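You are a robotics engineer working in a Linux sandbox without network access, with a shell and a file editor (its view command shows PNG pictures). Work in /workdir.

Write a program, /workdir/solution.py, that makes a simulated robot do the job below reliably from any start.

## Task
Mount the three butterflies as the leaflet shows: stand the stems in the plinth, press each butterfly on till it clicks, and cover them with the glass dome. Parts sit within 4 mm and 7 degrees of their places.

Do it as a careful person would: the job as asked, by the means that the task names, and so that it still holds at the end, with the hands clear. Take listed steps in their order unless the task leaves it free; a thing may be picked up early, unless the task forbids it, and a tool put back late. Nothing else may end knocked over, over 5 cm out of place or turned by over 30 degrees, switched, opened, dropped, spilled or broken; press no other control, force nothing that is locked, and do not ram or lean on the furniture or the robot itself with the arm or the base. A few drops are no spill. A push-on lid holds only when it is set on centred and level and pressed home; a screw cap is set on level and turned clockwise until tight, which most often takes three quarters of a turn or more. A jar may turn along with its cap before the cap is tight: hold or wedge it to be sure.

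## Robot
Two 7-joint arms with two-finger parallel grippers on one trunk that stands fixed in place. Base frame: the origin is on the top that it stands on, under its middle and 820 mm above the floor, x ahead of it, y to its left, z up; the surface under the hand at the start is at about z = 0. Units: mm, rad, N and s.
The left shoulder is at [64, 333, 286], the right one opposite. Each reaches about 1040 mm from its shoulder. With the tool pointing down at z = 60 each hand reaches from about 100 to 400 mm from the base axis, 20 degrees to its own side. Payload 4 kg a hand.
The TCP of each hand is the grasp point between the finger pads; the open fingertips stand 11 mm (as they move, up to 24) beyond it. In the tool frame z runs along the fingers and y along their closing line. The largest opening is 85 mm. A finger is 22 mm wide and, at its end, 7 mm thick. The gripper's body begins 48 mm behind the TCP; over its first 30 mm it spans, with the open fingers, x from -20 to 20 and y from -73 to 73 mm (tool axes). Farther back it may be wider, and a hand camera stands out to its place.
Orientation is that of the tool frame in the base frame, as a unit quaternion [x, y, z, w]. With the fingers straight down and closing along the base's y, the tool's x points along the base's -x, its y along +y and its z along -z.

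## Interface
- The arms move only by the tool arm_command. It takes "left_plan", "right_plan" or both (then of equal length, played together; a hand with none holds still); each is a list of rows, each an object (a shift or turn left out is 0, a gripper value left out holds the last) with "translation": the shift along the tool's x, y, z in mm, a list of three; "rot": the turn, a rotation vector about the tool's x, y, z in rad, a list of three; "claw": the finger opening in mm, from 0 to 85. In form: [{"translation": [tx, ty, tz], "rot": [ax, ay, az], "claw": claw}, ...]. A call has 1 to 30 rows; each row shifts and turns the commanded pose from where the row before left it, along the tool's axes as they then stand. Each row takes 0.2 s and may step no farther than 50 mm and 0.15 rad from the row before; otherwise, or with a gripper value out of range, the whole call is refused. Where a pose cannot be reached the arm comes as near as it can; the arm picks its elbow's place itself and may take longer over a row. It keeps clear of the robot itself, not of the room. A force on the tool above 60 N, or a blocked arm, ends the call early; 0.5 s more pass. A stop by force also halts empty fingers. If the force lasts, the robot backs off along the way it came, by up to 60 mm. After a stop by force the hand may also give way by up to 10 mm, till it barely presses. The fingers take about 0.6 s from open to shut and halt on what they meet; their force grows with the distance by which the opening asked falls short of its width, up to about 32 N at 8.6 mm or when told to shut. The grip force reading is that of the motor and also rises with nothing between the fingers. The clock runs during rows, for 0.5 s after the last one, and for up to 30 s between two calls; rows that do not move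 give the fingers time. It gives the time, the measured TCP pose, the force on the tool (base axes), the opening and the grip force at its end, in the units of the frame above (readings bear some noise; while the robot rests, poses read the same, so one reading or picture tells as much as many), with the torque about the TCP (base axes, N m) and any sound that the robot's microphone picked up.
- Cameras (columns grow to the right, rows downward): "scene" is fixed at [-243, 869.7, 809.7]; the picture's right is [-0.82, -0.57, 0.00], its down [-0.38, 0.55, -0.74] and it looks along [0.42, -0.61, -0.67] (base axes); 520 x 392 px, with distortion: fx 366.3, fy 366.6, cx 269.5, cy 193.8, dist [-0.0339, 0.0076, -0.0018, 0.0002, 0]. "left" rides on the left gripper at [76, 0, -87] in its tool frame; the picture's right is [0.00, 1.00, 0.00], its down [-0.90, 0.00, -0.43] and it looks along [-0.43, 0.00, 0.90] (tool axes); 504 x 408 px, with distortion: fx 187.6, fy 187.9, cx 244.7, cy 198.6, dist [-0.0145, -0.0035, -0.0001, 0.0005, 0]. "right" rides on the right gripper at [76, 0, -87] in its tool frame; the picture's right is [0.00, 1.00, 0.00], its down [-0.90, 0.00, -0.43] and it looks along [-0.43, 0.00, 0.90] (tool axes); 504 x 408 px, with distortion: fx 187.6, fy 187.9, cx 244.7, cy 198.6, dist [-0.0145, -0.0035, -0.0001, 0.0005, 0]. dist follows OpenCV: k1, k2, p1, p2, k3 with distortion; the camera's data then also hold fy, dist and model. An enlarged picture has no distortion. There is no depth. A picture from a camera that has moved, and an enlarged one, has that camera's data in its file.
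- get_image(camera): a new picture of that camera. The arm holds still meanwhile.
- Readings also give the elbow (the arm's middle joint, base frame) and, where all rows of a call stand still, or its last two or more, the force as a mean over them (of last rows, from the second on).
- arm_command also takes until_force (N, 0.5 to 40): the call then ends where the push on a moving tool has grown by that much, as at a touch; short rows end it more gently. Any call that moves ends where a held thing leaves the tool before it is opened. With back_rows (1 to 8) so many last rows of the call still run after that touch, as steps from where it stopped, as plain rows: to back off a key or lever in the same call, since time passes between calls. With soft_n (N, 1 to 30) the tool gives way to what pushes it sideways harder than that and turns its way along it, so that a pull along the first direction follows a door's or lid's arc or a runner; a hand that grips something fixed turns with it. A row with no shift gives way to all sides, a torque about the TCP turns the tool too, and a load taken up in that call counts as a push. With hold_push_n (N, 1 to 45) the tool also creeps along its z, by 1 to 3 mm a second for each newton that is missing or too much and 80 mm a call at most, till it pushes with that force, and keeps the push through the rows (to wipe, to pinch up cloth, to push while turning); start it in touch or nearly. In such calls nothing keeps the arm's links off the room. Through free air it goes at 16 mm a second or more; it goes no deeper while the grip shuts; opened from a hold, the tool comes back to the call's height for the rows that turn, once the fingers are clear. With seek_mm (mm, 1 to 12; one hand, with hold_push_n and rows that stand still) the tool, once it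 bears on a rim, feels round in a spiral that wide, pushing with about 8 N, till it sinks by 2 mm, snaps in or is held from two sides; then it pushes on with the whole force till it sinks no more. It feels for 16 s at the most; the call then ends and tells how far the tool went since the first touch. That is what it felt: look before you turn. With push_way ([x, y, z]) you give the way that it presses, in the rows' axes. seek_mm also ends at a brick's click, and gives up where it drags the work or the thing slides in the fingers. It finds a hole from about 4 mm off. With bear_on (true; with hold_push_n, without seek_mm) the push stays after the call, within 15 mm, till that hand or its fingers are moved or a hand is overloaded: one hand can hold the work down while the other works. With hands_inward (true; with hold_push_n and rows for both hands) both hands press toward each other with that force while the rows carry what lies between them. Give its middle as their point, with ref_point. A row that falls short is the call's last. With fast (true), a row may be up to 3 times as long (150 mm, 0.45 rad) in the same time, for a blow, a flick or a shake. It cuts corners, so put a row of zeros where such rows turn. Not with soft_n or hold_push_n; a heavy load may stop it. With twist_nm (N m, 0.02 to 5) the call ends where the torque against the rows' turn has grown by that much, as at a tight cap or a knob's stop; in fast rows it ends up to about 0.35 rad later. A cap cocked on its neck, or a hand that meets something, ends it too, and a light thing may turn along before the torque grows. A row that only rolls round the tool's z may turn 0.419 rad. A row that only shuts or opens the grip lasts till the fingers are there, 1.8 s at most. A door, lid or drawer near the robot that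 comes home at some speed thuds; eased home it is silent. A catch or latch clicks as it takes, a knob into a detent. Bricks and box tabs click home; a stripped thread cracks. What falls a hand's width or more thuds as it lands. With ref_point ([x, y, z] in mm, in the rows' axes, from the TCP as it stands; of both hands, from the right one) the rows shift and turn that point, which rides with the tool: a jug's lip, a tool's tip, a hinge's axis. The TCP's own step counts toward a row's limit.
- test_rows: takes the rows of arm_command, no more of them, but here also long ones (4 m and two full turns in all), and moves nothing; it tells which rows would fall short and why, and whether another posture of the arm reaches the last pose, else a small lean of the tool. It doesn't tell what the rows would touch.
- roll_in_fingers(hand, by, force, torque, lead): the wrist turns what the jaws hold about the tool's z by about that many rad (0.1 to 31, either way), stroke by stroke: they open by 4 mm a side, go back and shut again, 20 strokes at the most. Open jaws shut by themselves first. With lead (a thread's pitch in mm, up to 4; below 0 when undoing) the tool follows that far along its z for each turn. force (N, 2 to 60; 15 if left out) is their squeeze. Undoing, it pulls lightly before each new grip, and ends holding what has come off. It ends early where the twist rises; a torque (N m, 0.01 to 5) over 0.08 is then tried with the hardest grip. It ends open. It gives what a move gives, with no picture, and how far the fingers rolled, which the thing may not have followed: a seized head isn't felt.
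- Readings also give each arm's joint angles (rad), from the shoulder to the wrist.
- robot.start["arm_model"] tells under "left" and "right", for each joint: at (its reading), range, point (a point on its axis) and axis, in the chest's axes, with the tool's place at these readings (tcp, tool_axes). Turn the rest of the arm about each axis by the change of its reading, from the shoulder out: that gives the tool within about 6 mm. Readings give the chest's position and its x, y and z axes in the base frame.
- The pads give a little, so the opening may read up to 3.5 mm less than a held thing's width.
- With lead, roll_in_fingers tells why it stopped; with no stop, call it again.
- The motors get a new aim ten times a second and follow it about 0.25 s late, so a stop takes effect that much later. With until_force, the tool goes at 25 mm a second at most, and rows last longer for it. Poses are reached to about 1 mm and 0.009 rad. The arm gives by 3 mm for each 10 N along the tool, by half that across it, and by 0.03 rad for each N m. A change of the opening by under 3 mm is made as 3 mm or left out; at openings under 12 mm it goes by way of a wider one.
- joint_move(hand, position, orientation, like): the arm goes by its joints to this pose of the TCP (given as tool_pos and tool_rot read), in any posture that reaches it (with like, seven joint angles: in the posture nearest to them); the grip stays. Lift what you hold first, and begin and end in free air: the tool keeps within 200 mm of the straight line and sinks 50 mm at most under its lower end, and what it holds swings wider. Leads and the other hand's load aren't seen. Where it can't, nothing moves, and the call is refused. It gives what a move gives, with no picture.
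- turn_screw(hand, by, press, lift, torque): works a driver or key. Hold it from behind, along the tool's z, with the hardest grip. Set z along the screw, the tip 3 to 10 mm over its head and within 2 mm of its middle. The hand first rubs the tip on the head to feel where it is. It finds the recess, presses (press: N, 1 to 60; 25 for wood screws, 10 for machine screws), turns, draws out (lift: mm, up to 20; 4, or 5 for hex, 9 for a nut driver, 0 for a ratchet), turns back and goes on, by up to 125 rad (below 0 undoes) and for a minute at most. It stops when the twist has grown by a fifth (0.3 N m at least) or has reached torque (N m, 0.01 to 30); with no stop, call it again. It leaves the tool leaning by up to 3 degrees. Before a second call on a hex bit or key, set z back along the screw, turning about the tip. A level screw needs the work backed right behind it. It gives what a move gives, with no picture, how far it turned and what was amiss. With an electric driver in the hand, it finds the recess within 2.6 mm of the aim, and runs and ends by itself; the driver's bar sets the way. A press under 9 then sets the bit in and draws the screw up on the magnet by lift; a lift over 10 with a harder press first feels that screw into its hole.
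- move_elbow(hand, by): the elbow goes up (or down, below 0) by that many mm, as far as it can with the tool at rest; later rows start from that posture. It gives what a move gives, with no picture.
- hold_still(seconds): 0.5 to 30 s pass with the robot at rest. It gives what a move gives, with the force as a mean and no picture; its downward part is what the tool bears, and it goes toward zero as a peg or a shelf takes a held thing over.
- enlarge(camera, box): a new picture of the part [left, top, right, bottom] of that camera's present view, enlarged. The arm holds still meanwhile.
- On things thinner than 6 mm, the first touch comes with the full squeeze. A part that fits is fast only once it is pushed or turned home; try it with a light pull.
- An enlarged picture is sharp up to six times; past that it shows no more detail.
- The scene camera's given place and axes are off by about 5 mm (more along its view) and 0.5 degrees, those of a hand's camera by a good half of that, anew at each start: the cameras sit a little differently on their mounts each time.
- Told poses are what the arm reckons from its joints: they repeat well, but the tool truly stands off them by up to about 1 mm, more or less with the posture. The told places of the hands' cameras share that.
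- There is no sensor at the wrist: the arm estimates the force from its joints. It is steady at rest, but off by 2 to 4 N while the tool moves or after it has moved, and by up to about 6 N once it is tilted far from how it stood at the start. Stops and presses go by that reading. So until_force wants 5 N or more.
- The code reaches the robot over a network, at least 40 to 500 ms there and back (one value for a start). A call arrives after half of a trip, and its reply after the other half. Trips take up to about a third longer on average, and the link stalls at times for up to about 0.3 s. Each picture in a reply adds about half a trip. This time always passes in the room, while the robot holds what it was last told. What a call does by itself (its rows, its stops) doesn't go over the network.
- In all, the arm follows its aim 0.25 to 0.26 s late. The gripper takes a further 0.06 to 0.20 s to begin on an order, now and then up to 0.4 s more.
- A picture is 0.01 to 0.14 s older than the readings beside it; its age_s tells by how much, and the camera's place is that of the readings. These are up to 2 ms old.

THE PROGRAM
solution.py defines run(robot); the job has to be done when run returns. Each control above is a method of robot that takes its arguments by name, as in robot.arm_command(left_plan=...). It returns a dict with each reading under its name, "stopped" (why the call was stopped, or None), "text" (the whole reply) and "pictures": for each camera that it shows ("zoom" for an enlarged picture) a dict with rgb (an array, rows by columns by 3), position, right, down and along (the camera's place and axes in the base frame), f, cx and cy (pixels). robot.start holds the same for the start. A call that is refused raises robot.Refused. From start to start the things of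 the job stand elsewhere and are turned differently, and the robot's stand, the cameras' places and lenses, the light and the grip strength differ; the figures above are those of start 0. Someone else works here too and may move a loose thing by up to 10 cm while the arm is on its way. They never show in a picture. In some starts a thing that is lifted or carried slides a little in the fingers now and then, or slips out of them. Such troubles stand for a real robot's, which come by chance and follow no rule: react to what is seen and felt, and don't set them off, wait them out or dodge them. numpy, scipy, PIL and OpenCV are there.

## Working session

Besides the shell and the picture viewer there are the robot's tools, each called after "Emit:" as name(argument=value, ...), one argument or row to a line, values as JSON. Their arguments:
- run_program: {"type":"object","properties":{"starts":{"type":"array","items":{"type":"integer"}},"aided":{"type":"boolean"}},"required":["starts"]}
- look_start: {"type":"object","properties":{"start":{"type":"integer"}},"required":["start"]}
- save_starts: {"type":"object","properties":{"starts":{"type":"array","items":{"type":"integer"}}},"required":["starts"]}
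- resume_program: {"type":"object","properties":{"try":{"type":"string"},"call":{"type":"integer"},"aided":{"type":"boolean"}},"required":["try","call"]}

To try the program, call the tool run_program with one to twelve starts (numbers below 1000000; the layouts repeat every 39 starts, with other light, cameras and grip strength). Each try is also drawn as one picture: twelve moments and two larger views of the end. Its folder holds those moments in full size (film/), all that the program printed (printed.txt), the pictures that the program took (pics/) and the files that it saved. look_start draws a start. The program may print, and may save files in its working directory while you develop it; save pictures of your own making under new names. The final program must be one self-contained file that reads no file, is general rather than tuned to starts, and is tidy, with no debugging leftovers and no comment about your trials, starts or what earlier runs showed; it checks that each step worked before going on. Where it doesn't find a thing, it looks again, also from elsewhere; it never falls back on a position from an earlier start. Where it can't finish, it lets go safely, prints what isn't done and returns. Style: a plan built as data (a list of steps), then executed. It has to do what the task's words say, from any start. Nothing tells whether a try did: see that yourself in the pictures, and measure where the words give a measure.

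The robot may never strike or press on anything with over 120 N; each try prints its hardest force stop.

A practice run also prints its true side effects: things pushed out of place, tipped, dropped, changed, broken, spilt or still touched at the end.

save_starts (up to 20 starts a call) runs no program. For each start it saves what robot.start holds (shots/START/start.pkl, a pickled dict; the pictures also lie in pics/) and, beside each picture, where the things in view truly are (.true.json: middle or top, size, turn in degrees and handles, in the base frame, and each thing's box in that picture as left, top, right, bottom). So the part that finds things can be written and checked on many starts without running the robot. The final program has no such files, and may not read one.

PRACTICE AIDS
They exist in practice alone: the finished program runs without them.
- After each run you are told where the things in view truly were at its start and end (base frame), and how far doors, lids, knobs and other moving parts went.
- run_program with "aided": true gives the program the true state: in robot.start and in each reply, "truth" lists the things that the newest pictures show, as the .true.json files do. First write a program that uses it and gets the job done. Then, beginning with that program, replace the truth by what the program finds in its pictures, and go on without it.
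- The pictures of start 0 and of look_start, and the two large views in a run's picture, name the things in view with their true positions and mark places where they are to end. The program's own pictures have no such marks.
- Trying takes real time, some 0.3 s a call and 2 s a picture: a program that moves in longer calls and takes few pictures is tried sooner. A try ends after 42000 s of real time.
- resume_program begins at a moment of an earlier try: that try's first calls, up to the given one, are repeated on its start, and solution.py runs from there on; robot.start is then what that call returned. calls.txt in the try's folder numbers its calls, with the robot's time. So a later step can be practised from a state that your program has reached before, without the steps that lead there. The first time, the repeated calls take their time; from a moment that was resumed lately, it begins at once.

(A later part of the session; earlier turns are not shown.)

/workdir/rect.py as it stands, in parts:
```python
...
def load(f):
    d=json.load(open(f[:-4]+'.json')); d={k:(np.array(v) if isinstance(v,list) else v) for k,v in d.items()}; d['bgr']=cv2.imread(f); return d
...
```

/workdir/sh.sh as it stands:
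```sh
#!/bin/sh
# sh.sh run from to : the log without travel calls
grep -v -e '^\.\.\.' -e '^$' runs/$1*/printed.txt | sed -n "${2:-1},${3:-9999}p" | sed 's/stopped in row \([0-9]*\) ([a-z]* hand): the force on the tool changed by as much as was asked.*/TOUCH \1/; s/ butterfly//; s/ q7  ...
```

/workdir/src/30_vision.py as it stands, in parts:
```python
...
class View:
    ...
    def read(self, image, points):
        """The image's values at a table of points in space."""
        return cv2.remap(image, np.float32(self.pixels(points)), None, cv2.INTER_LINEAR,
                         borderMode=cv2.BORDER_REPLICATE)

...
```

Emit:
run_program(
  starts=[5,16,31,32],
  aided=true,
)

```text
start 5: the program ran to its end; ended at 627 s after 311 calls; force stops 0; side effects: none; picture: runs/018_start5/film.png
truly, at the start (base frame, mm): long brass stem middle [315.0, -203.0, 65.0], turned -90.0 degrees; medium brass stem middle [239.0, -203.0, 50.0], turned -90.0 degrees; short brass stem middle [277.0, -203.0, 35.0], turned -90.0 degrees; glass dome middle [286.0, -62.0, 98.0], turned 67.0 degrees; blue enamel butterfly middle [202.0, -435.0, 15.0], turned 17.0 degrees; orange enamel butterfly middle [297.0, -421.0, 38.0], turned -90.0 degrees; yellow enamel butterfly middle [255.0, -421.0, 38.0], turned -90.0 degrees; wax warmer plug middle [618.0, 50.0, 260.0], turned -90.0 degrees; nail lamp plug middle [618.0, -150.0, 260.0], turned -90.0 degrees; battery charger plug middle [618.0, -505.0, 260.0], turned -90.0 degrees; curling wand plug middle [618.0, -440.0, 260.0], turned -90.0 degrees; wax warmer cord middle [604.0, 61.0, 83.0]; toothbrush charger plug middle [618.0, -350.0, 260.0], turned -90.0 degrees; nail lamp cord middle [603.0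, -142.0, 81.0]; make-up lamp switch middle [618.0, -240.0, 375.0], turned to 50.0 degrees (shut 0.0, open 50.0); wax warmer middle [475.0, -10.0, 38.0], turned -90.0 degrees
truly, at the end (base frame, mm): long brass stem middle [295.0, -307.0, 67.0], turned -90.0 degrees; medium brass stem middle [264.0, -288.0, 52.0], turned -119.0 degrees; short brass stem middle [264.0, -324.0, 37.0], turned -14.0 degrees; glass dome middle [274.0, -306.0, 114.0], turned 66.0 degrees; blue enamel butterfly middle [295.0, -307.0, 131.0], turned 88.0 degrees; orange enamel butterfly middle [264.0, -288.0, 101.0], turned 89.0 degrees; yellow enamel butterfly middle [264.0, -324.0, 71.0], turned -89.0 degrees; lavender oil bottle pump middle [349.0, -715.0, 157.0], slid to -0.0 (shut 0.0, open 14.0); hair dryer switch middle [313.0, 263.0, 48.0], turned to -0.0 degrees (shut 0.0, open 50.0); roller heater lid middle [484.0, 215.0, 102.0], turned to -0.0 degrees (shut 0.0, open 95.0); hair dryer middle [295.0, 230.0, 36.0], turned -90.0 degrees; curling wand switch middle [235.0, -530.0, 44.0], turned to -0.0 degrees (shut 0.0, open 50.0); lavender oil bottle middle [355.0, -715.0, 67.0], turned -90.0 degrees; curling wand middle [240.0, -630.0, 18.0], turned -90.0 degrees; roller heater switch middle [415.0, 140.0, 28.0], turned to -0.0 degrees (shut 0.0, open 50.0); oil diffuser lid middle [490.0, -700.0, 108.0], turned to -0.0 degrees (shut 0.0, open 100.0)
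truly, parts that move: make-up lamp switch turns from 0 (shut) to 50 (open) degrees: 50 at the start, 50 to 50 on the way, 50 at the end; wax heat dial turns from 0 (shut) to 140 (open) degrees: 0 at the start, 0 to 0 on the way, 0 at the end; lavender oil bottle pump slides from 0 (shut) to 14 (open) mm: -0 at the start, -0 to -0 on the way, -0 at the end; nail lamp button slides from 0 (shut) to 3 (open) mm: -0 at the start, -0 to -0 on the way, -0 at the end; curling wand switch turns from 0 (shut) to 50 (open) degrees: -0 at the start, -0 to -0 on the way, -0 at the end; oil diffuser lid turns from 0 (shut) to 100 (open) degrees: -0 at the start, -0 to -0 on the way, -0 at the end; hair dryer switch turns from 0 (shut) to 50 (open) degrees: -0 at the start, -0 to -0 on the way, -0 at the end; roller heater lid turns from 0 (shut) to 95 (open) degrees: -0 at the start, -0 to -0 on the way, -0 at the end

start 16: the program ran to its end; ended at 643 s after 360 calls; force stops 0; side effects: none; picture: runs/018_start16/film.png
truly, at the start (base frame, mm): long brass stem middle [315.0, -203.0, 65.0], turned -90.0 degrees; medium brass stem middle [239.0, -203.0, 50.0], turned -90.0 degrees; short brass stem middle [352.0, -219.0, 31.0], turned -62.0 degrees; glass dome middle [300.0, -51.0, 98.0], turned 57.0 degrees; blue enamel butterfly middle [182.0, -404.0, 10.0], turned 43.0 degrees; orange enamel butterfly middle [297.0, -421.0, 38.0], turned -90.0 degrees; yellow enamel butterfly middle [188.0, -162.0, 13.0], turned 47.0 degrees; lavender oil bottle pump middle [349.0, -715.0, 157.0], slid to -0.0 (shut 0.0, open 14.0); oil diffuser plug middle [618.0, -640.0, 260.0], turned -90.0 degrees; wax warmer plug middle [618.0, 50.0, 260.0], turned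 -90.0 degrees; oil diffuser lid middle [490.0, -700.0, 108.0], turned to -0.0 degrees (shut 0.0, open 100.0); nail lamp plug middle [618.0, -150.0, 260.0], turned -90.0 degrees; battery charger plug middle [618.0, -505.0, 260.0], turned -90.0 degrees; lavender oil bottle middle [355.0, -715.0, 67.0], turned -90.0 degrees; oil diffuser cord middle [603.0, -629.0, 83.0]; curling wand plug middle [618.0, -440.0, 260.0], turned -90.0 degrees
truly, at the end (base frame, mm): long brass stem middle [297.0, -305.0, 67.0], turned -90.0 degrees; medium brass stem middle [264.0, -288.0, 52.0], turned -121.0 degrees; short brass stem middle [264.0, -325.0, 37.0], turned 13.0 degrees; glass dome middle [275.0, -305.0, 114.0], turned 60.0 degrees; blue enamel butterfly middle [297.0, -306.0, 131.0], turned -91.0 degrees; orange enamel butterfly middle [264.0, -288.0, 101.0], turned 89.0 degrees; yellow enamel butterfly middle [264.0, -325.0, 71.0], turned -90.0 degrees; lavender oil bottle pump middle [349.0, -715.0, 157.0], slid to -0.0 (shut 0.0, open 14.0); hair dryer switch middle [313.0, 263.0, 48.0], turned to -0.0 degrees (shut 0.0, open 50.0); roller heater lid middle [484.0, 215.0, 102.0], turned to -0.0 degrees (shut 0.0, open 95.0); hair dryer middle [295.0, 230.0, 36.0], turned -90.0 degrees; curling wand switch middle [235.0, -530.0, 44.0], turned to -0.0 degrees (shut 0.0, open 50.0); lavender oil bottle middle [355.0, -715.0, 67.0], turned -90.0 degrees; curling wand middle [240.0, -630.0, 18.0], turned -90.0 degrees; roller heater switch middle [415.0, 140.0, 28.0], turned to -0.0 degrees (shut 0.0, open 50.0); oil diffuser lid middle [490.0, -700.0, 108.0], turned to -0.0 degrees (shut 0.0, open 100.0)
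truly, parts that move: lavender oil bottle pump slides from 0 (shut) to 14 (open) mm: -0 at the start, -0 to -0 on the way, -0 at the end; oil diffuser lid turns from 0 (shut) to 100 (open) degrees: -0 at the start, -0 to -0 on the way, -0 at the end; wax heat dial turns from 0 (shut) to 140 (open) degrees: 0 at the start, 0 to 0 on the way, 0 at the end; curling wand switch turns from 0 (shut) to 50 (open) degrees: -0 at the start, -0 to -0 on the way, -0 at the end; nail lamp button slides from 0 (shut) to 3 (open) mm: -0 at the start, -0 to -0 on the way, -0 at the end; hair dryer switch turns from 0 (shut) to 50 (open) degrees: -0 at the start, -0 to -0 on the way, -0 at the end; roller heater lid turns from 0 (shut) to 95 (open) degrees: -0 at the start, -0 to -0 on the way, -0 at the end; roller heater switch turns from 0 (shut) to 50 (open) degrees: -0 at the start, -0 to -0 on the way, -0 at the end

start 31: the program ran to its end; ended at 598 s after 330 calls; force stops 0; side effects: none; picture: runs/018_start31/film.png
truly, at the start (base frame, mm): long brass stem middle [315.0, -203.0, 65.0], turned -90.0 degrees; medium brass stem middle [239.0, -203.0, 50.0], turned -90.0 degrees; short brass stem middle [201.0, -195.0, 31.0], turned -137.0 degrees; glass dome middle [284.0, -81.0, 98.0], turned -37.0 degrees; blue enamel butterfly middle [213.0, -421.0, 38.0], turned -90.0 degrees; orange enamel butterfly middle [181.0, -338.0, 11.0], turned -90.0 degrees; yellow enamel butterfly middle [255.0, -421.0, 38.0], turned -90.0 degrees; oil diffuser plug middle [618.0, -640.0, 260.0], turned -90.0 degrees; battery charger plug middle [618.0, -505.0, 260.0], turned -90.0 degrees; oil diffuser lid middle [490.0, -700.0, 108.0], turned to -0.0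 degrees (shut 0.0, open 100.0); lavender oil bottle pump middle [349.0, -715.0, 157.0], slid to -0.0 (shut 0.0, open 14.0); wax warmer plug middle [618.0, 50.0, 260.0], turned -90.0 degrees; curling wand plug middle [618.0, -440.0, 260.0], turned -90.0 degrees; oil diffuser cord middle [603.0, -629.0, 83.0]; battery charger cord middle [600.0, -489.0, 86.0]; perfume bottle middle [539.0, -533.0, 515.0], turned -92.0 degrees
truly, at the end (base frame, mm): long brass stem middle [296.0, -306.0, 67.0], turned -90.0 degrees; medium brass stem middle [265.0, -288.0, 52.0], turned -120.0 degrees; short brass stem middle [265.0, -324.0, 37.0], turned -62.0 degrees; glass dome middle [275.0, -306.0, 114.0], turned -38.0 degrees; blue enamel butterfly middle [297.0, -306.0, 131.0], turned -89.0 degrees; orange enamel butterfly middle [265.0, -288.0, 101.0], turned 88.0 degrees; yellow enamel butterfly middle [265.0, -324.0, 71.0], turned -90.0 degrees; lavender oil bottle pump middle [349.0, -715.0, 157.0], slid to -0.0 (shut 0.0, open 14.0); hair dryer switch middle [313.0, 263.0, 48.0], turned to -0.0 degrees (shut 0.0, open 50.0); roller heater lid middle [484.0, 215.0, 102.0], turned to -0.0 degrees (shut 0.0, open 95.0); hair dryer middle [295.0, 230.0, 36.0], turned -90.0 degrees; lavender oil bottle middle [355.0, -715.0, 67.0], turned -90.0 degrees; curling wand switch middle [235.0, -530.0, 44.0], turned to -0.0 degrees (shut 0.0, open 50.0); curling wand middle [240.0, -630.0, 18.0], turned -90.0 degrees; roller heater switch middle [415.0, 140.0, 28.0], turned to -0.0 degrees (shut 0.0, open 50.0); oil diffuser lid middle [490.0, -700.0, 108.0], turned to -0.0 degrees (shut 0.0, open 100.0)
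truly, parts that move: oil diffuser lid turns from 0 (shut) to 100 (open) degrees: -0 at the start, -0 to -0 on the way, -0 at the end; lavender oil bottle pump slides from 0 (shut) to 14 (open) mm: -0 at the start, -0 to -0 on the way, -0 at the end; wax heat dial turns from 0 (shut) to 140 (open) degrees: 0 at the start, 0 to 0 on the way, 0 at the end; curling wand switch turns from 0 (shut) to 50 (open) degrees: -0 at the start, -0 to -0 on the way, -0 at the end; ring box lid turns from 0 (shut) to 115 (open) degrees: -0 at the start, -0 to -0 on the way, -0 at the end; nail lamp button slides from 0 (shut) to 3 (open) mm: -0 at the start, -0 to -0 on the way, -0 at the end; hair dryer switch turns from 0 (shut) to 50 (open) degrees: -0 at the start, -0 to -0 on the way, -0 at the end; roller heater lid turns from 0 (shut) to 95 (open) degrees: -0 at the start, -0 to -0 on the way, -0 at the end

start 32: the program ran to its end; ended at 739 s after 377 calls; force stops 0; side effects: none; picture: runs/018_start32/film.png
truly, at the start (base frame, mm): long brass stem middle [315.0, -203.0, 65.0], turned -90.0 degrees; medium brass stem middle [239.0, -203.0, 50.0], turned -90.0 degrees; short brass stem middle [346.0, -103.0, 31.0], turned -35.0 degrees; glass dome middle [203.0, -59.0, 95.0], turned 158.0 degrees; blue enamel butterfly middle [213.0, -421.0, 38.0], turned -90.0 degrees; orange enamel butterfly middle [297.0, -421.0, 38.0], turned -90.0 degrees; yellow enamel butterfly middle [363.0, -186.0, 12.0], turned 63.0 degrees; battery charger plug middle [618.0, -505.0, 260.0], turned -90.0 degrees; nail lamp plug middle [618.0, -150.0, 260.0], turned -90.0 degrees; curling wand plug middle [618.0, -440.0, 260.0], turned -90.0 degrees;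 wax warmer plug middle [618.0, 50.0, 260.0], turned -90.0 degrees; oil diffuser plug middle [618.0, -640.0, 260.0], turned -90.0 degrees; toothbrush charger plug middle [618.0, -350.0, 260.0], turned -90.0 degrees; nail lamp cord middle [603.0, -142.0, 81.0]; nail lamp button middle [505.0, -275.0, 109.0], slid to -0.0 (shut 0.0, open 3.0); wax heat dial middle [387.0, -10.0, 40.0], turned to 0.0 degrees (shut 0.0, open 140.0)
truly, at the end (base frame, mm): long brass stem middle [296.0, -306.0, 67.0], turned -120.0 degrees; medium brass stem middle [264.0, -287.0, 52.0], turned -90.0 degrees; short brass stem middle [265.0, -324.0, 37.0], turned 26.0 degrees; glass dome middle [275.0, -306.0, 114.0], turned 157.0 degrees; blue enamel butterfly middle [296.0, -306.0, 131.0], turned -89.0 degrees; orange enamel butterfly middle [264.0, -287.0, 101.0], turned 91.0 degrees; yellow enamel butterfly middle [265.0, -324.0, 71.0], turned -90.0 degrees; lavender oil bottle pump middle [349.0, -715.0, 157.0], slid to -0.0 (shut 0.0, open 14.0); hair dryer switch middle [313.0, 263.0, 48.0], turned to -0.0 degrees (shut 0.0, open 50.0); roller heater lid middle [484.0, 215.0, 102.0], turned to -0.0 degrees (shut 0.0, open 95.0); hair dryer middle [295.0, 230.0, 36.0], turned -90.0 degrees; curling wand switch middle [235.0, -530.0, 44.0], turned to -0.0 degrees (shut 0.0, open 50.0); lavender oil bottle middle [355.0, -715.0, 67.0], turned -90.0 degrees; curling wand middle [240.0, -630.0, 18.0], turned -90.0 degrees; roller heater switch middle [415.0, 140.0, 28.0], turned to -0.0 degrees (shut 0.0, open 50.0); hot roller middle [320.0, 320.0, 30.0], turned 90.0 degrees
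truly, parts that move: nail lamp button slides from 0 (shut) to 3 (open) mm: -0 at the start, -0 to -0 on the way, -0 at the end; wax heat dial turns from 0 (shut) to 140 (open) degrees: 0 at the start, 0 to 0 on the way, 0 at the end; lavender oil bottle pump slides from 0 (shut) to 14 (open) mm: -0 at the start, -0 to -0 on the way, -0 at the end; oil diffuser lid turns from 0 (shut) to 100 (open) degrees: -0 at the start, -0 to -0 on the way, -0 at the end; curling wand switch turns from 0 (shut) to 50 (open) degrees: -0 at the start, -0 to -0 on the way, -0 at the end; hair dryer switch turns from 0 (shut) to 50 (open) degrees: -0 at the start, -0 to -0 on the way, -0 at the end; roller heater lid turns from 0 (shut) to 95 (open) degrees: -0 at the start, -0 to -0 on the way, -0 at the end; roller heater switch turns from 0 (shut) to 50 (open) degrees: -0 at the start, -0 to -0 on the way, -0 at the end
```

```bash
cd /workdir; cat > rep.py <<'E'
"""rep.py run-prefix: setbacks, weakest fits, largest errors"""
import sys,glob,pickle,re,numpy as np
from collections import defaultdict
np.set_printoptions(precision=1,suppress=True)
for d in sorted(sum((glob.glob(f'/workdir/runs/{a}*') for a in sys.argv[1:]),[])):
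    T=[l for l in open(d+'/printed.txt').read().split('\n') if l]
    print(d.split('/')[-1],'|',' | '.join(f'[{i+1}] '+l[:150] for i,l in enumerate(T) if not re.match(r'  #|F\d',l)))
    try: L=pickle.load(open(d+'/log.pkl','rb'))
    except Exception: continue
    W=defaultdict(lambda:(9,0))
    for k,e in enumerate(L):
        if 'find' not in e['tag'][0] and e['seen'].sum()>.3:
            key=e['tag'][0]+':'+e['name'].split()[0]; W[key]=min(W[key],(e['quality'],k))
    print('    weak:',', '.join(f'{a} {q:.2f} F{k}' for a,(q,k) in sorted(W.items(),key=lambda x:x[1]) if q<.56))
E
python3 rep.py 018
```

```text
018_start16 | [379] The butterflies are mounted and covered. | [380] cpu 133 pics 147
    weak: review:yellow 0.54 F188, review:short 0.56 F207
018_start31 | [348] The butterflies are mounted and covered. | [349] cpu 127 pics 138
    weak: review:blue 0.55 F195
018_start32 | [22] Setback: cannot find the dome | [303] Setback: the yellow butterfly does not sit right | [414] The butterflies are mounted and covered. | [415] cpu 188 pics 161
    weak: review:short 0.48 F294, review:blue 0.53 F291
018_start5 | [324] The butterflies are mounted and covered. | [325] cpu 98 pics 127
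    weak: review:short 0.52 F173
```

```bash
cd /workdir && ./sh.sh 018_start32 1 40 | grep -v '^ #'; ./sh.sh 018_start32 268 345
```

```text
F0 find board [ 274.3 -249.8 0. ] tilt 0.0 yaw -0.2 q 0.87 sh [0.88 0.86] seen [1. 1.] pics [0, 1] moved 3.3
F1 find board [ 274.1 -271.9 0. ] tilt 0.0 yaw -0.2 q 0.63 sh [0.64 0.62] seen [1. 1.] pics [0, 1] moved 4.4
F2 find board [ 274. -305.9 0. ] tilt 0.0 yaw -0.2 q 0.48 sh [0.52 0.44] seen [1. 1.] pics [0, 1] moved 9.0
F3 find board [ 274.2 -214.7 0. ] tilt 0.0 yaw -0.2 q 0.52 sh [0.52 0.52] seen [1. 1.] pics [0, 1] moved 5.9
F4 find board [ 273.5 -397.1 0. ] tilt 0.0 yaw -0.5 q 0.47 sh [0.53 0.42] seen [0.85 1. ] pics [0, 1] moved 5.0
F5 find board [ 275.6 -248.4 0. ] tilt 0.0 yaw -0.2 q 0.87 sh [0.88 0.86] seen [1. 1.] pics [0, 1] moved 3.5
F6 find board [ 275.5 -270.6 0. ] tilt 0.0 yaw -0.2 q 0.63 sh [0.64 0.62] seen [1. 1.] pics [0, 1] moved 2.3
F7 find board [ 275.8 -175.9 0. ] tilt 0.0 yaw -0.1 q 0.46 sh [0.46 0.45] seen [1. 1.] pics [0, 1] moved 5.6
F8 find board [ 274.8 -399.8 0. ] tilt 0.0 yaw -0.5 q 0.47 sh [0.53 0.42] seen [0.85 1. ] pics [0, 1] moved 5.4
F9 find board [ 275.3 -312.2 0. ] tilt 0.0 yaw -0.2 q 0.45 sh [0.46 0.44] seen [0.99 1. ] pics [0, 1] moved 2.3
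F10 find board [ 275.1 -248.9 0.1] tilt 0.0 yaw -0.2 q 0.87 sh [0.88 0.85] seen [1. 1.] pics [2, 3] moved 0.6
F11 find_plinth plinth [ 273.7 -306.1 8. ] tilt 0.0 yaw -0.3 q 0.92 sh [0.93 0.91] seen [1. 1.] pics [4, 5] moved 3.2
F18 find_plinth plinth [ 274.1 -305.7 8. ] tilt 0.0 yaw -0.3 q 0.92 sh [0.93 0.91] seen [1. 1.] pics [4, 5] moved 0.6
F19 find_plinth plinth [ 274.1 -305.7 8. ] tilt 0.0 yaw -0.3 q 0.92 sh [0.93 0.91] seen [1. 1.] pics [4, 5] moved 0.6
F20 find_plinth plinth [ 274.1 -305.6 8. ] tilt 0.0 yaw -0.3 q 0.92 sh [0.93 0.91] seen [1. 1.] pics [4, 5] moved 0.6
F31 find dome [ 475.7 -549.5 5.5] tilt 3.0 yaw -0.0 q 0.35 sh [0.5 0.26] seen [0.65 1. ] pics [0, 1] moved 2.3 err [ 268.1 -489.8 -0.1] tilt 6
F33 find dome [ 266. -312.2 4.3] tilt 1.0 yaw 0.0 q 0.35 sh [0.38 0.32] seen [0.35 0.34] pics [0, 1] moved 1.0 err [ 63.6 -251.8 -1.2] tilt 6
F35 find dome [ 324. -417.5 3.1] tilt 4.7 yaw -0.0 q 0.34 sh [0.43 0.3 ] seen [0.47 0.91] pics [0, 1] moved 6.3 err [ 121.4 -365.9 -2.7] tilt 6
F36 find dome [ 475.6 -548.2 5.8] tilt 3.1 yaw -0.0 q 0.36 sh [0.5 0.26] seen [0.65 1. ] pics [0, 1] moved 3.3 err [ 267.9 -488.4 0.2] tilt 6
Setback: cannot find the dome
F37 find board [ 276.4 -250.2 0.1] tilt 0.0 yaw -0.3 q 0.88 sh [0.88 0.89] seen [1. 1.] pics [8, 9] moved 1.9 err [ 1.4 -0.2 -12.9] tilt 0
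F38 find_plinth plinth [ 275.8 -306.8 8. ] tilt 0.0 yaw -0.3 q 0.92 sh [0.92 0.91] seen [1. 1.] pics [10, 11] moved 2.1 err [ 0.8 -0.8 0. ] tilt 0
F45 find_plinth plinth [ 276.1 -307. 8. ] tilt 0.0 yaw -0.3 q 0.92 sh [0.92 0.91] seen [1. 1.] pics [10, 11] moved 0.4 err [ 1.1 -1. 0. ] tilt 0
F46 find_plinth plinth [ 276.1 -307. 8. ] tilt 0.0 yaw -0.3 q 0.92 sh [0.92 0.91] seen [1. 1.] pics [10, 11] moved 0.4 err [ 1.1 -1. 0. ] tilt 0
F47 find_plinth plinth [ 276.2 -307. 8. ] tilt 0.0 yaw -0.3 q 0.92 sh [0.93 0.91] seen [1. 1.] pics [10, 11] moved 0.4 err [ 1.2 -1. 0. ] tilt 0
F56 find dome [ 318.4 -519.7 -0.8] tilt 2.7 yaw -0.0 q 0.31 sh [0.46 0.21] seen [0.65 1. ] pics [6, 7] moved 5.8 err [ 116.5 -464.8 -6.4] tilt 6
F58 find dome [214.1 -64.8 6.3] tilt 1.7 yaw -0.0 q 0.40 sh [0.38 0.44] seen [0.95 0.61] pics [6, 7] moved 2.6 err [11. -3.1 0.8] tilt 6
F61 find dome [ 425. -424.5 3. ] tilt 1.4 yaw 0.0 q 0.30 sh [0.34 0.28] seen [0.66 0.99] pics [6, 7] moved 4.8 err [ 220.8 -367.4 -2.5] tilt 6
F62 find dome [448. -25.3 4.4] tilt 4.7 yaw 0.0 q 0.35 sh [0.19 0.48] seen [0.5 0.65] pics [6, 7] moved 6.7 err [252.3 34. -1.4] tilt 6
F64 find dome [213.2 -65.9 6.8] tilt 6.6 yaw -0.1 q 0.81 sh [0.78 0.87] seen [1. 0.66] pics [12, 13] moved 2.4 err [3.9 1.3 0.7] tilt 6
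F224 glance plinth [ 274.7 -305.5 8.2] tilt 0.3 yaw -1.1 q 0.80 sh [0.8] seen [0.61] pics [107] moved 0.6 err [-0.3 0.5 0.2] tilt 0
 #241 r rows 3 [296.4, -451.4, 102.0] F[-1.2, -0.4, -0.7] gap 16.0 
F225 take orange [ 296.7 -420.4 16.5] tilt 0.3 yaw -0.1 q 0.76 sh [0. 0.76] seen [0. 1.] pics [108, 109] moved 1.5 err [-0.2 0.5 0.5] tilt 0
 #244 r rows 3 [297.2, -441.8, 90.9] F[-0.9, -0.6, -0.4] gap 16.0 
 #245 r rows 9 uf10 [297.0, -428.1, 57.4] F[-0.2, -1.0, -0.2] gap 16.0 
 #246 r rows 1 [297.0, -428.1, 57.3] F[-0.1, -1.2, -0.2] gap 4.8 
 #247 r rows 4 [297.4, -428.5, 80.2] F[-0.6, -0.7, -3.3] gap 4.8 
F226 glance plinth [ 275.6 -307.4 8. ] tilt 0.2 yaw 3.3 q 0.84 sh [0.84] seen [0.62] pics [110] moved 1.3 err [ 0.6 -1.3 -0. ] tilt 0
F227 glance dome [210.2 -67.6 6.6] tilt 6.7 yaw -1.3 q 0.75 sh [0.75] seen [1.] pics [111] moved 0.6 err [ 0.8 -0.3 0.5] tilt 6
 #250 r rows 4 [296.5, -427.2, 169.3] F[-1.1, -0.8, -0.8] gap 4.8 
 #251 r rows 30 [276.5, -333.7, 153.1] F[0.3, -2.9, -1.5] gap 4.8 
 #252 r rows 17 [264.1, -279.9, 143.9] F[-0.2, -3.0, -1.0] gap 4.8 
F228 glance plinth [ 274.5 -306.6 8.2] tilt 0.1 yaw 0.2 q 0.85 sh [0.85] seen [0.66] pics [112] moved 0.5 err [-0.5 -0.6 0.2] tilt 0
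 #254 l rows 14 [387.0, -243.5, 134.4] F[-0.3, 0.2, -1.7] gap 84.8 
F229 glance dome [209.8 -67.3 6.5] tilt 6.1 yaw -0.3 q 0.77 sh [0.77] seen [0.77] pics [114] moved 0.4 err [ 1.2 -0.5 0.5] tilt 6
 #257 l rows 19 [357.1, -74.7, 157.3] F[0.1, -1.5, -1.0] gap 84.8 
F230 register plinth [ 274.8 -306.5 8.1] tilt 0.0 yaw 0.8 q 0.75 sh [0.7 0.76 0.8 ] seen [0.68 0.58 0.65] pics [113, 115, 116] moved 0.4 err [-0.2 -0.5 0.1] tilt 0
F231 gauge medium stem [ 263.7 -288.1 14.3] tilt 0.1 yaw 0.8 q 0.70 sh [0.69 0.75 0.65] seen [0.8 0.8 0.88] pics [113, 115, 116] moved 0.5 err [-0.2 -0. -0.2] tilt 0
F232 gauge orange [ 264.4 -287.9 102.8] tilt 0.4 yaw -179.7 q 0.79 sh [0.86 0.78 0.73] seen [0.5 0.56 0.65] pics [113, 115, 116] moved 0.8 err [-0.5 -1. -0.2] tilt 0
 #260 r rows 2 [263.3, -280.9, 132.9] F[-0.6, -0.7, 0.5] gap 4.8 
 #261 r rows 1 [264.6, -279.1, 133.6] F[-0.7, -1.3, -1.4] gap 4.8 
 #262 r rows 1 [263.0, -280.9, 132.9] F[-0.3, -1.9, -1.4] gap 4.8 
 #263 r rows 1 [263.8, -279.5, 133.9] F[-0.3, -1.1, -1.7] gap 4.8 
 #264 r rows 9 uf7 [263.7, -280.3, 121.4] F[-1.7, -1.2, 0.7] gap 4.8 TOUCH 9
 #265 r rows 1 [263.5, -280.5, 121.2] F[-1.7, -0.4, 6.5] gap 4.8 
 #266 r rows 1 [263.7, -280.8, 119.9] F[-1.4, -1.6, 8.4] gap 4.8 snap
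 #267 r rows 2 [263.9, -280.8, 120.0] F[-1.4, -1.8, 2.7] gap 4.8 
 #268 r rows 1 [263.9, -280.8, 120.0] F[-1.6, -1.6, -1.2] gap 16.0 
 #269 r rows 5 [262.9, -262.8, 166.5] F[-0.5, -2.1, -2.1] gap 16.0 
F233 register plinth [ 274.8 -306.8 8.1] tilt 0.0 yaw 0.9 q 0.79 sh [0.77 0.8 ] seen [0.59 0.62] pics [117, 118] moved 0.3 err [-0.2 -0.8 0.1] tilt 0
F234 review orange [ 263.9 -288.5 78.9] tilt 0.2 yaw -179.1 q 0.74 sh [0.75 0.73] seen [1. 1.] pics [117, 118] moved 0.5 err [-0.1 -0.6 -0.1] tilt 0
F235 review yellow [ 264.3 -324.8 48.7] tilt 4.6 yaw 178.1 q 0.68 sh [0.66 0.73] seen [0.69 0.36] pics [117, 118] moved 1.7 err [-0.1 -2.4 -0.4] tilt 0
F236 review short stem [ 264.5 -325.2 14.1] tilt 0.1 yaw 0.9 q 0.78 sh [0.78 0. ] seen [0.3 0. ] pics [117, 118] moved 0.1 err [-0.5 -1.2 -0.4] tilt 0
F237 review medium stem [ 263.7 -288.5 14.4] tilt 0.8 yaw 0.9 q 0.76 sh [0.77 0.76] seen [0.62 0.65] pics [117, 118] moved 0.6 err [-0.1 -1.1 -0.1] tilt 0
F238 review long stem [ 296.1 -306.5 14.2] tilt 0.2 yaw 0.9 q 0.71 sh [0.53 0.73] seen [0.12 0.85] pics [117, 118] moved 0.4 err [ 0.2 -0.7 -0.3] tilt 0
Setback: the yellow does not sit right
 #272 l rows 9 [356.5, -75.1, 241.5] F[-0.1, -0.5, -3.7] gap 84.8 
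 #273 l rows 22 [296.9, 180.1, 319.5] F[-0.3, -0.6, -1.0] gap 84.8 
 #274 r rows 6 [263.0, -245.8, 213.0] F[-0.7, -2.2, -2.4] gap 16.0 
 #275 r rows 3 [263.5, -245.7, 241.9] F[-1.3, -0.3, -0.3] gap 16.0 
 #276 r rows 17 [275.2, -611.0, 330.6] F[-0.7, -0.1, -0.5] gap 16.0 
 #277 r rows 1 [275.1, -610.8, 330.9] F[-1.2, 0.3, -0.5] gap 85.1 
 #278 l rows 28 [309.9, -40.8, 313.9] F[-0.6, 1.6, -1.6] gap 84.8 
 #279 r rows 5 [324.5, -450.9, 313.5] F[-1.5, -2.2, -1.5] gap 85.1 
F239 find board [ 275.1 -250.3 0.5] tilt 0.0 yaw -0.1 q 0.95 sh [0.95 0.96] seen [0.97 0.95] pics [121, 122] moved 0.6
F240 find_plinth plinth [ 274.9 -306.3 8.1] tilt 0.0 yaw 0.6 q 0.79 sh [0.82 0.77] seen [0.61 0.62] pics [123, 124] moved 0.5
F247 find_plinth plinth [ 274.9 -306.3 8.1] tilt 0.0 yaw 0.7 q 0.73 sh [0.76 0.69] seen [0.6 0.67] pics [123, 124] moved 0.0
F248 find_plinth plinth [ 274.9 -306.3 8.1] tilt 0.0 yaw 0.6 q 0.79 sh [0.82 0.76] seen [0.6 0.64] pics [123, 124] moved 0.0
F249 find_plinth plinth [ 274.9 -306.3 8.1] tilt 0.0 yaw 0.6 q 0.75 sh [0.79 0.71] seen [0.58 0.61] pics [123, 124] moved 0.0
F256 register plinth [ 274.9 -306.3 8.1] tilt 0.0 yaw 0.6 q 0.80 sh [0.83 0.77] seen [0.6 0.64] pics [125, 126] moved 0.0
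F257 review orange [ 264. -287.9 79.2] tilt 0.4 yaw -179.3 q 0.69 sh [0.68 0.69] seen [1. 1.] pics [125, 126] moved 0.3 err [0.1 0. 0.2] tilt 0
F258 review yellow [ 264.8 -324.3 49.4] tilt 0.5 yaw 180.0 q 0.72 sh [0.7 0.73] seen [0.49 1. ] pics [125, 126] moved 1.6 err [-0.1 -0.5 0.4] tilt 0
F259 review short stem [ 264.8 -324.5 14. ] tilt 0.4 yaw 0.6 q 0.62 sh [0.66 0.61] seen [0.21 0.51] pics [125, 126] moved 0.2 err [-0.4 -0.4 -0.5] tilt 0
F260 review medium stem [ 263.8 -287.6 14.2] tilt 0.1 yaw 0.6 q 0.71 sh [0.69 0.72] seen [0.64 0.64] pics [125, 126] moved 0.6 err [-0.1 -0.7 -0.3] tilt 0
F261 review long stem [ 296.1 -306. 14. ] tilt 0.1 yaw 0.6 q 0.79 sh [0.79 0.79] seen [0.88 0.92] pics [125, 126] moved 0.3 err [ 0.2 -0. -0.5] tilt 0
F262 find dome [209.1 -67.1 6.3] tilt 6.5 yaw -0.1 q 0.84 sh [0.83 0.86] seen [1. 0.84] pics [127, 128] moved 0.9 err [0.1 0. 0.2] tilt 6
F263 find blue [ 213.4 -421. 17.8] tilt 0.7 yaw 0.3 q 0.68 sh [0.7 0.66] seen [1. 1.] pics [133, 134] moved 0.7 err [0.4 0.2 1.8] tilt 0
 #296 r rows 5 [275.0, -609.1, 330.1] F[-1.0, -0.8, -0.8] gap 85.1 
 #297 l rows 1 [310.1, -40.6, 313.8] F[-0.6, 1.6, -1.8] gap 14.7 
F264 glance plinth [ 275. -307.3 7.6] tilt 0.2 yaw -0.1 q 0.88 sh [0.88] seen [0.56] pics [135] moved 1.1
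 #299 l rows 17 [212.0, -373.6, 160.4] F[0.7, -0.3, -2.2] gap 14.7 
 #300 l rows 2 [213.0, -394.5, 106.3] F[0.0, 1.6, -1.2] gap 14.7 
F265 take blue [ 213.5 -421.4 17.7] tilt 0.3 yaw -0.2 q 0.70 sh [0.76 0.65] seen [1. 1.] pics [136, 137] moved 0.7 err [ 0.4 -0.5 1.7] tilt 0
 #303 l rows 2 [213.5, -400.8, 91.3] F[-0.1, 0.1, -0.5] gap 14.7 
 #304 l rows 9 uf10 [214.1, -414.2, 59.5] F[-0.7, 0.4, -0.9] gap 14.7 
 #305 l rows 1 [213.8, -413.3, 59.3] F[-1.1, 0.1, -0.9] gap 14.7 
 #306 l rows 1 [213.5, -413.2, 58.9] F[-1.2, 0.1, -0.9] gap 4.8 
 #307 l rows 4 [213.6, -412.7, 81.9] F[-0.6, -1.1, -3.7] gap 4.8 
F266 glance plinth [ 275.7 -305.2 7.8] tilt 0.1 yaw -2.2 q 0.80 sh [0.8] seen [0.51] pics [138] moved 1.4 err [ 0.8 0.8 -0.2] tilt 0
 #309 l rows 4 [211.4, -373.1, 160.1] F[-0.4, 0.0, -2.1] gap 4.8 
 #310 l rows 5 [296.2, -297.9, 173.4] F[-1.4, 0.0, -1.6] gap 4.8 
F267 glance plinth [ 275.8 -305.1 7.7] tilt 0.2 yaw 0.2 q 0.83 sh [0.83] seen [0.61] pics [139] moved 1.5 err [ 0.8 0.8 -0.3] tilt 0
 #312 r rows 11 [284.5, -440.9, 128.7] F[-0.3, -0.4, -0.1] gap 85.1 
F268 glance plinth [ 274.4 -305.2 8. ] tilt 0.5 yaw -0.1 q 0.81 sh [0.81] seen [0.57] pics [141] moved 0.9 err [-0.5 0.7 -0. ] tilt 0
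 #315 r rows 30 [301.6, -441.2, 127.3] F[-2.2, -0.5, 0.1] gap 85.1 
 #316 r rows 10 [307.0, -440.6, 127.2] F[-1.1, 0.0, -1.6] gap 85.1 
F269 register plinth [ 274.9 -305.8 8.2] tilt 0.0 yaw 0.8 q 0.77 sh [0.74 0.75 0.82] seen [0.69 0.69 0.46] pics [140, 142, 143] moved 0.5 err [-0.1 0.2 0.2] tilt 0
F270 gauge long stem [ 296.1 -305.4 14.5] tilt 0.4 yaw 0.8 q 0.77 sh [0.78 0.8 0.73] seen [0.87 0.87 0.56] pics [140, 142, 143] moved 0.4 err [ 0.3 0.3 -0. ] tilt 0
```

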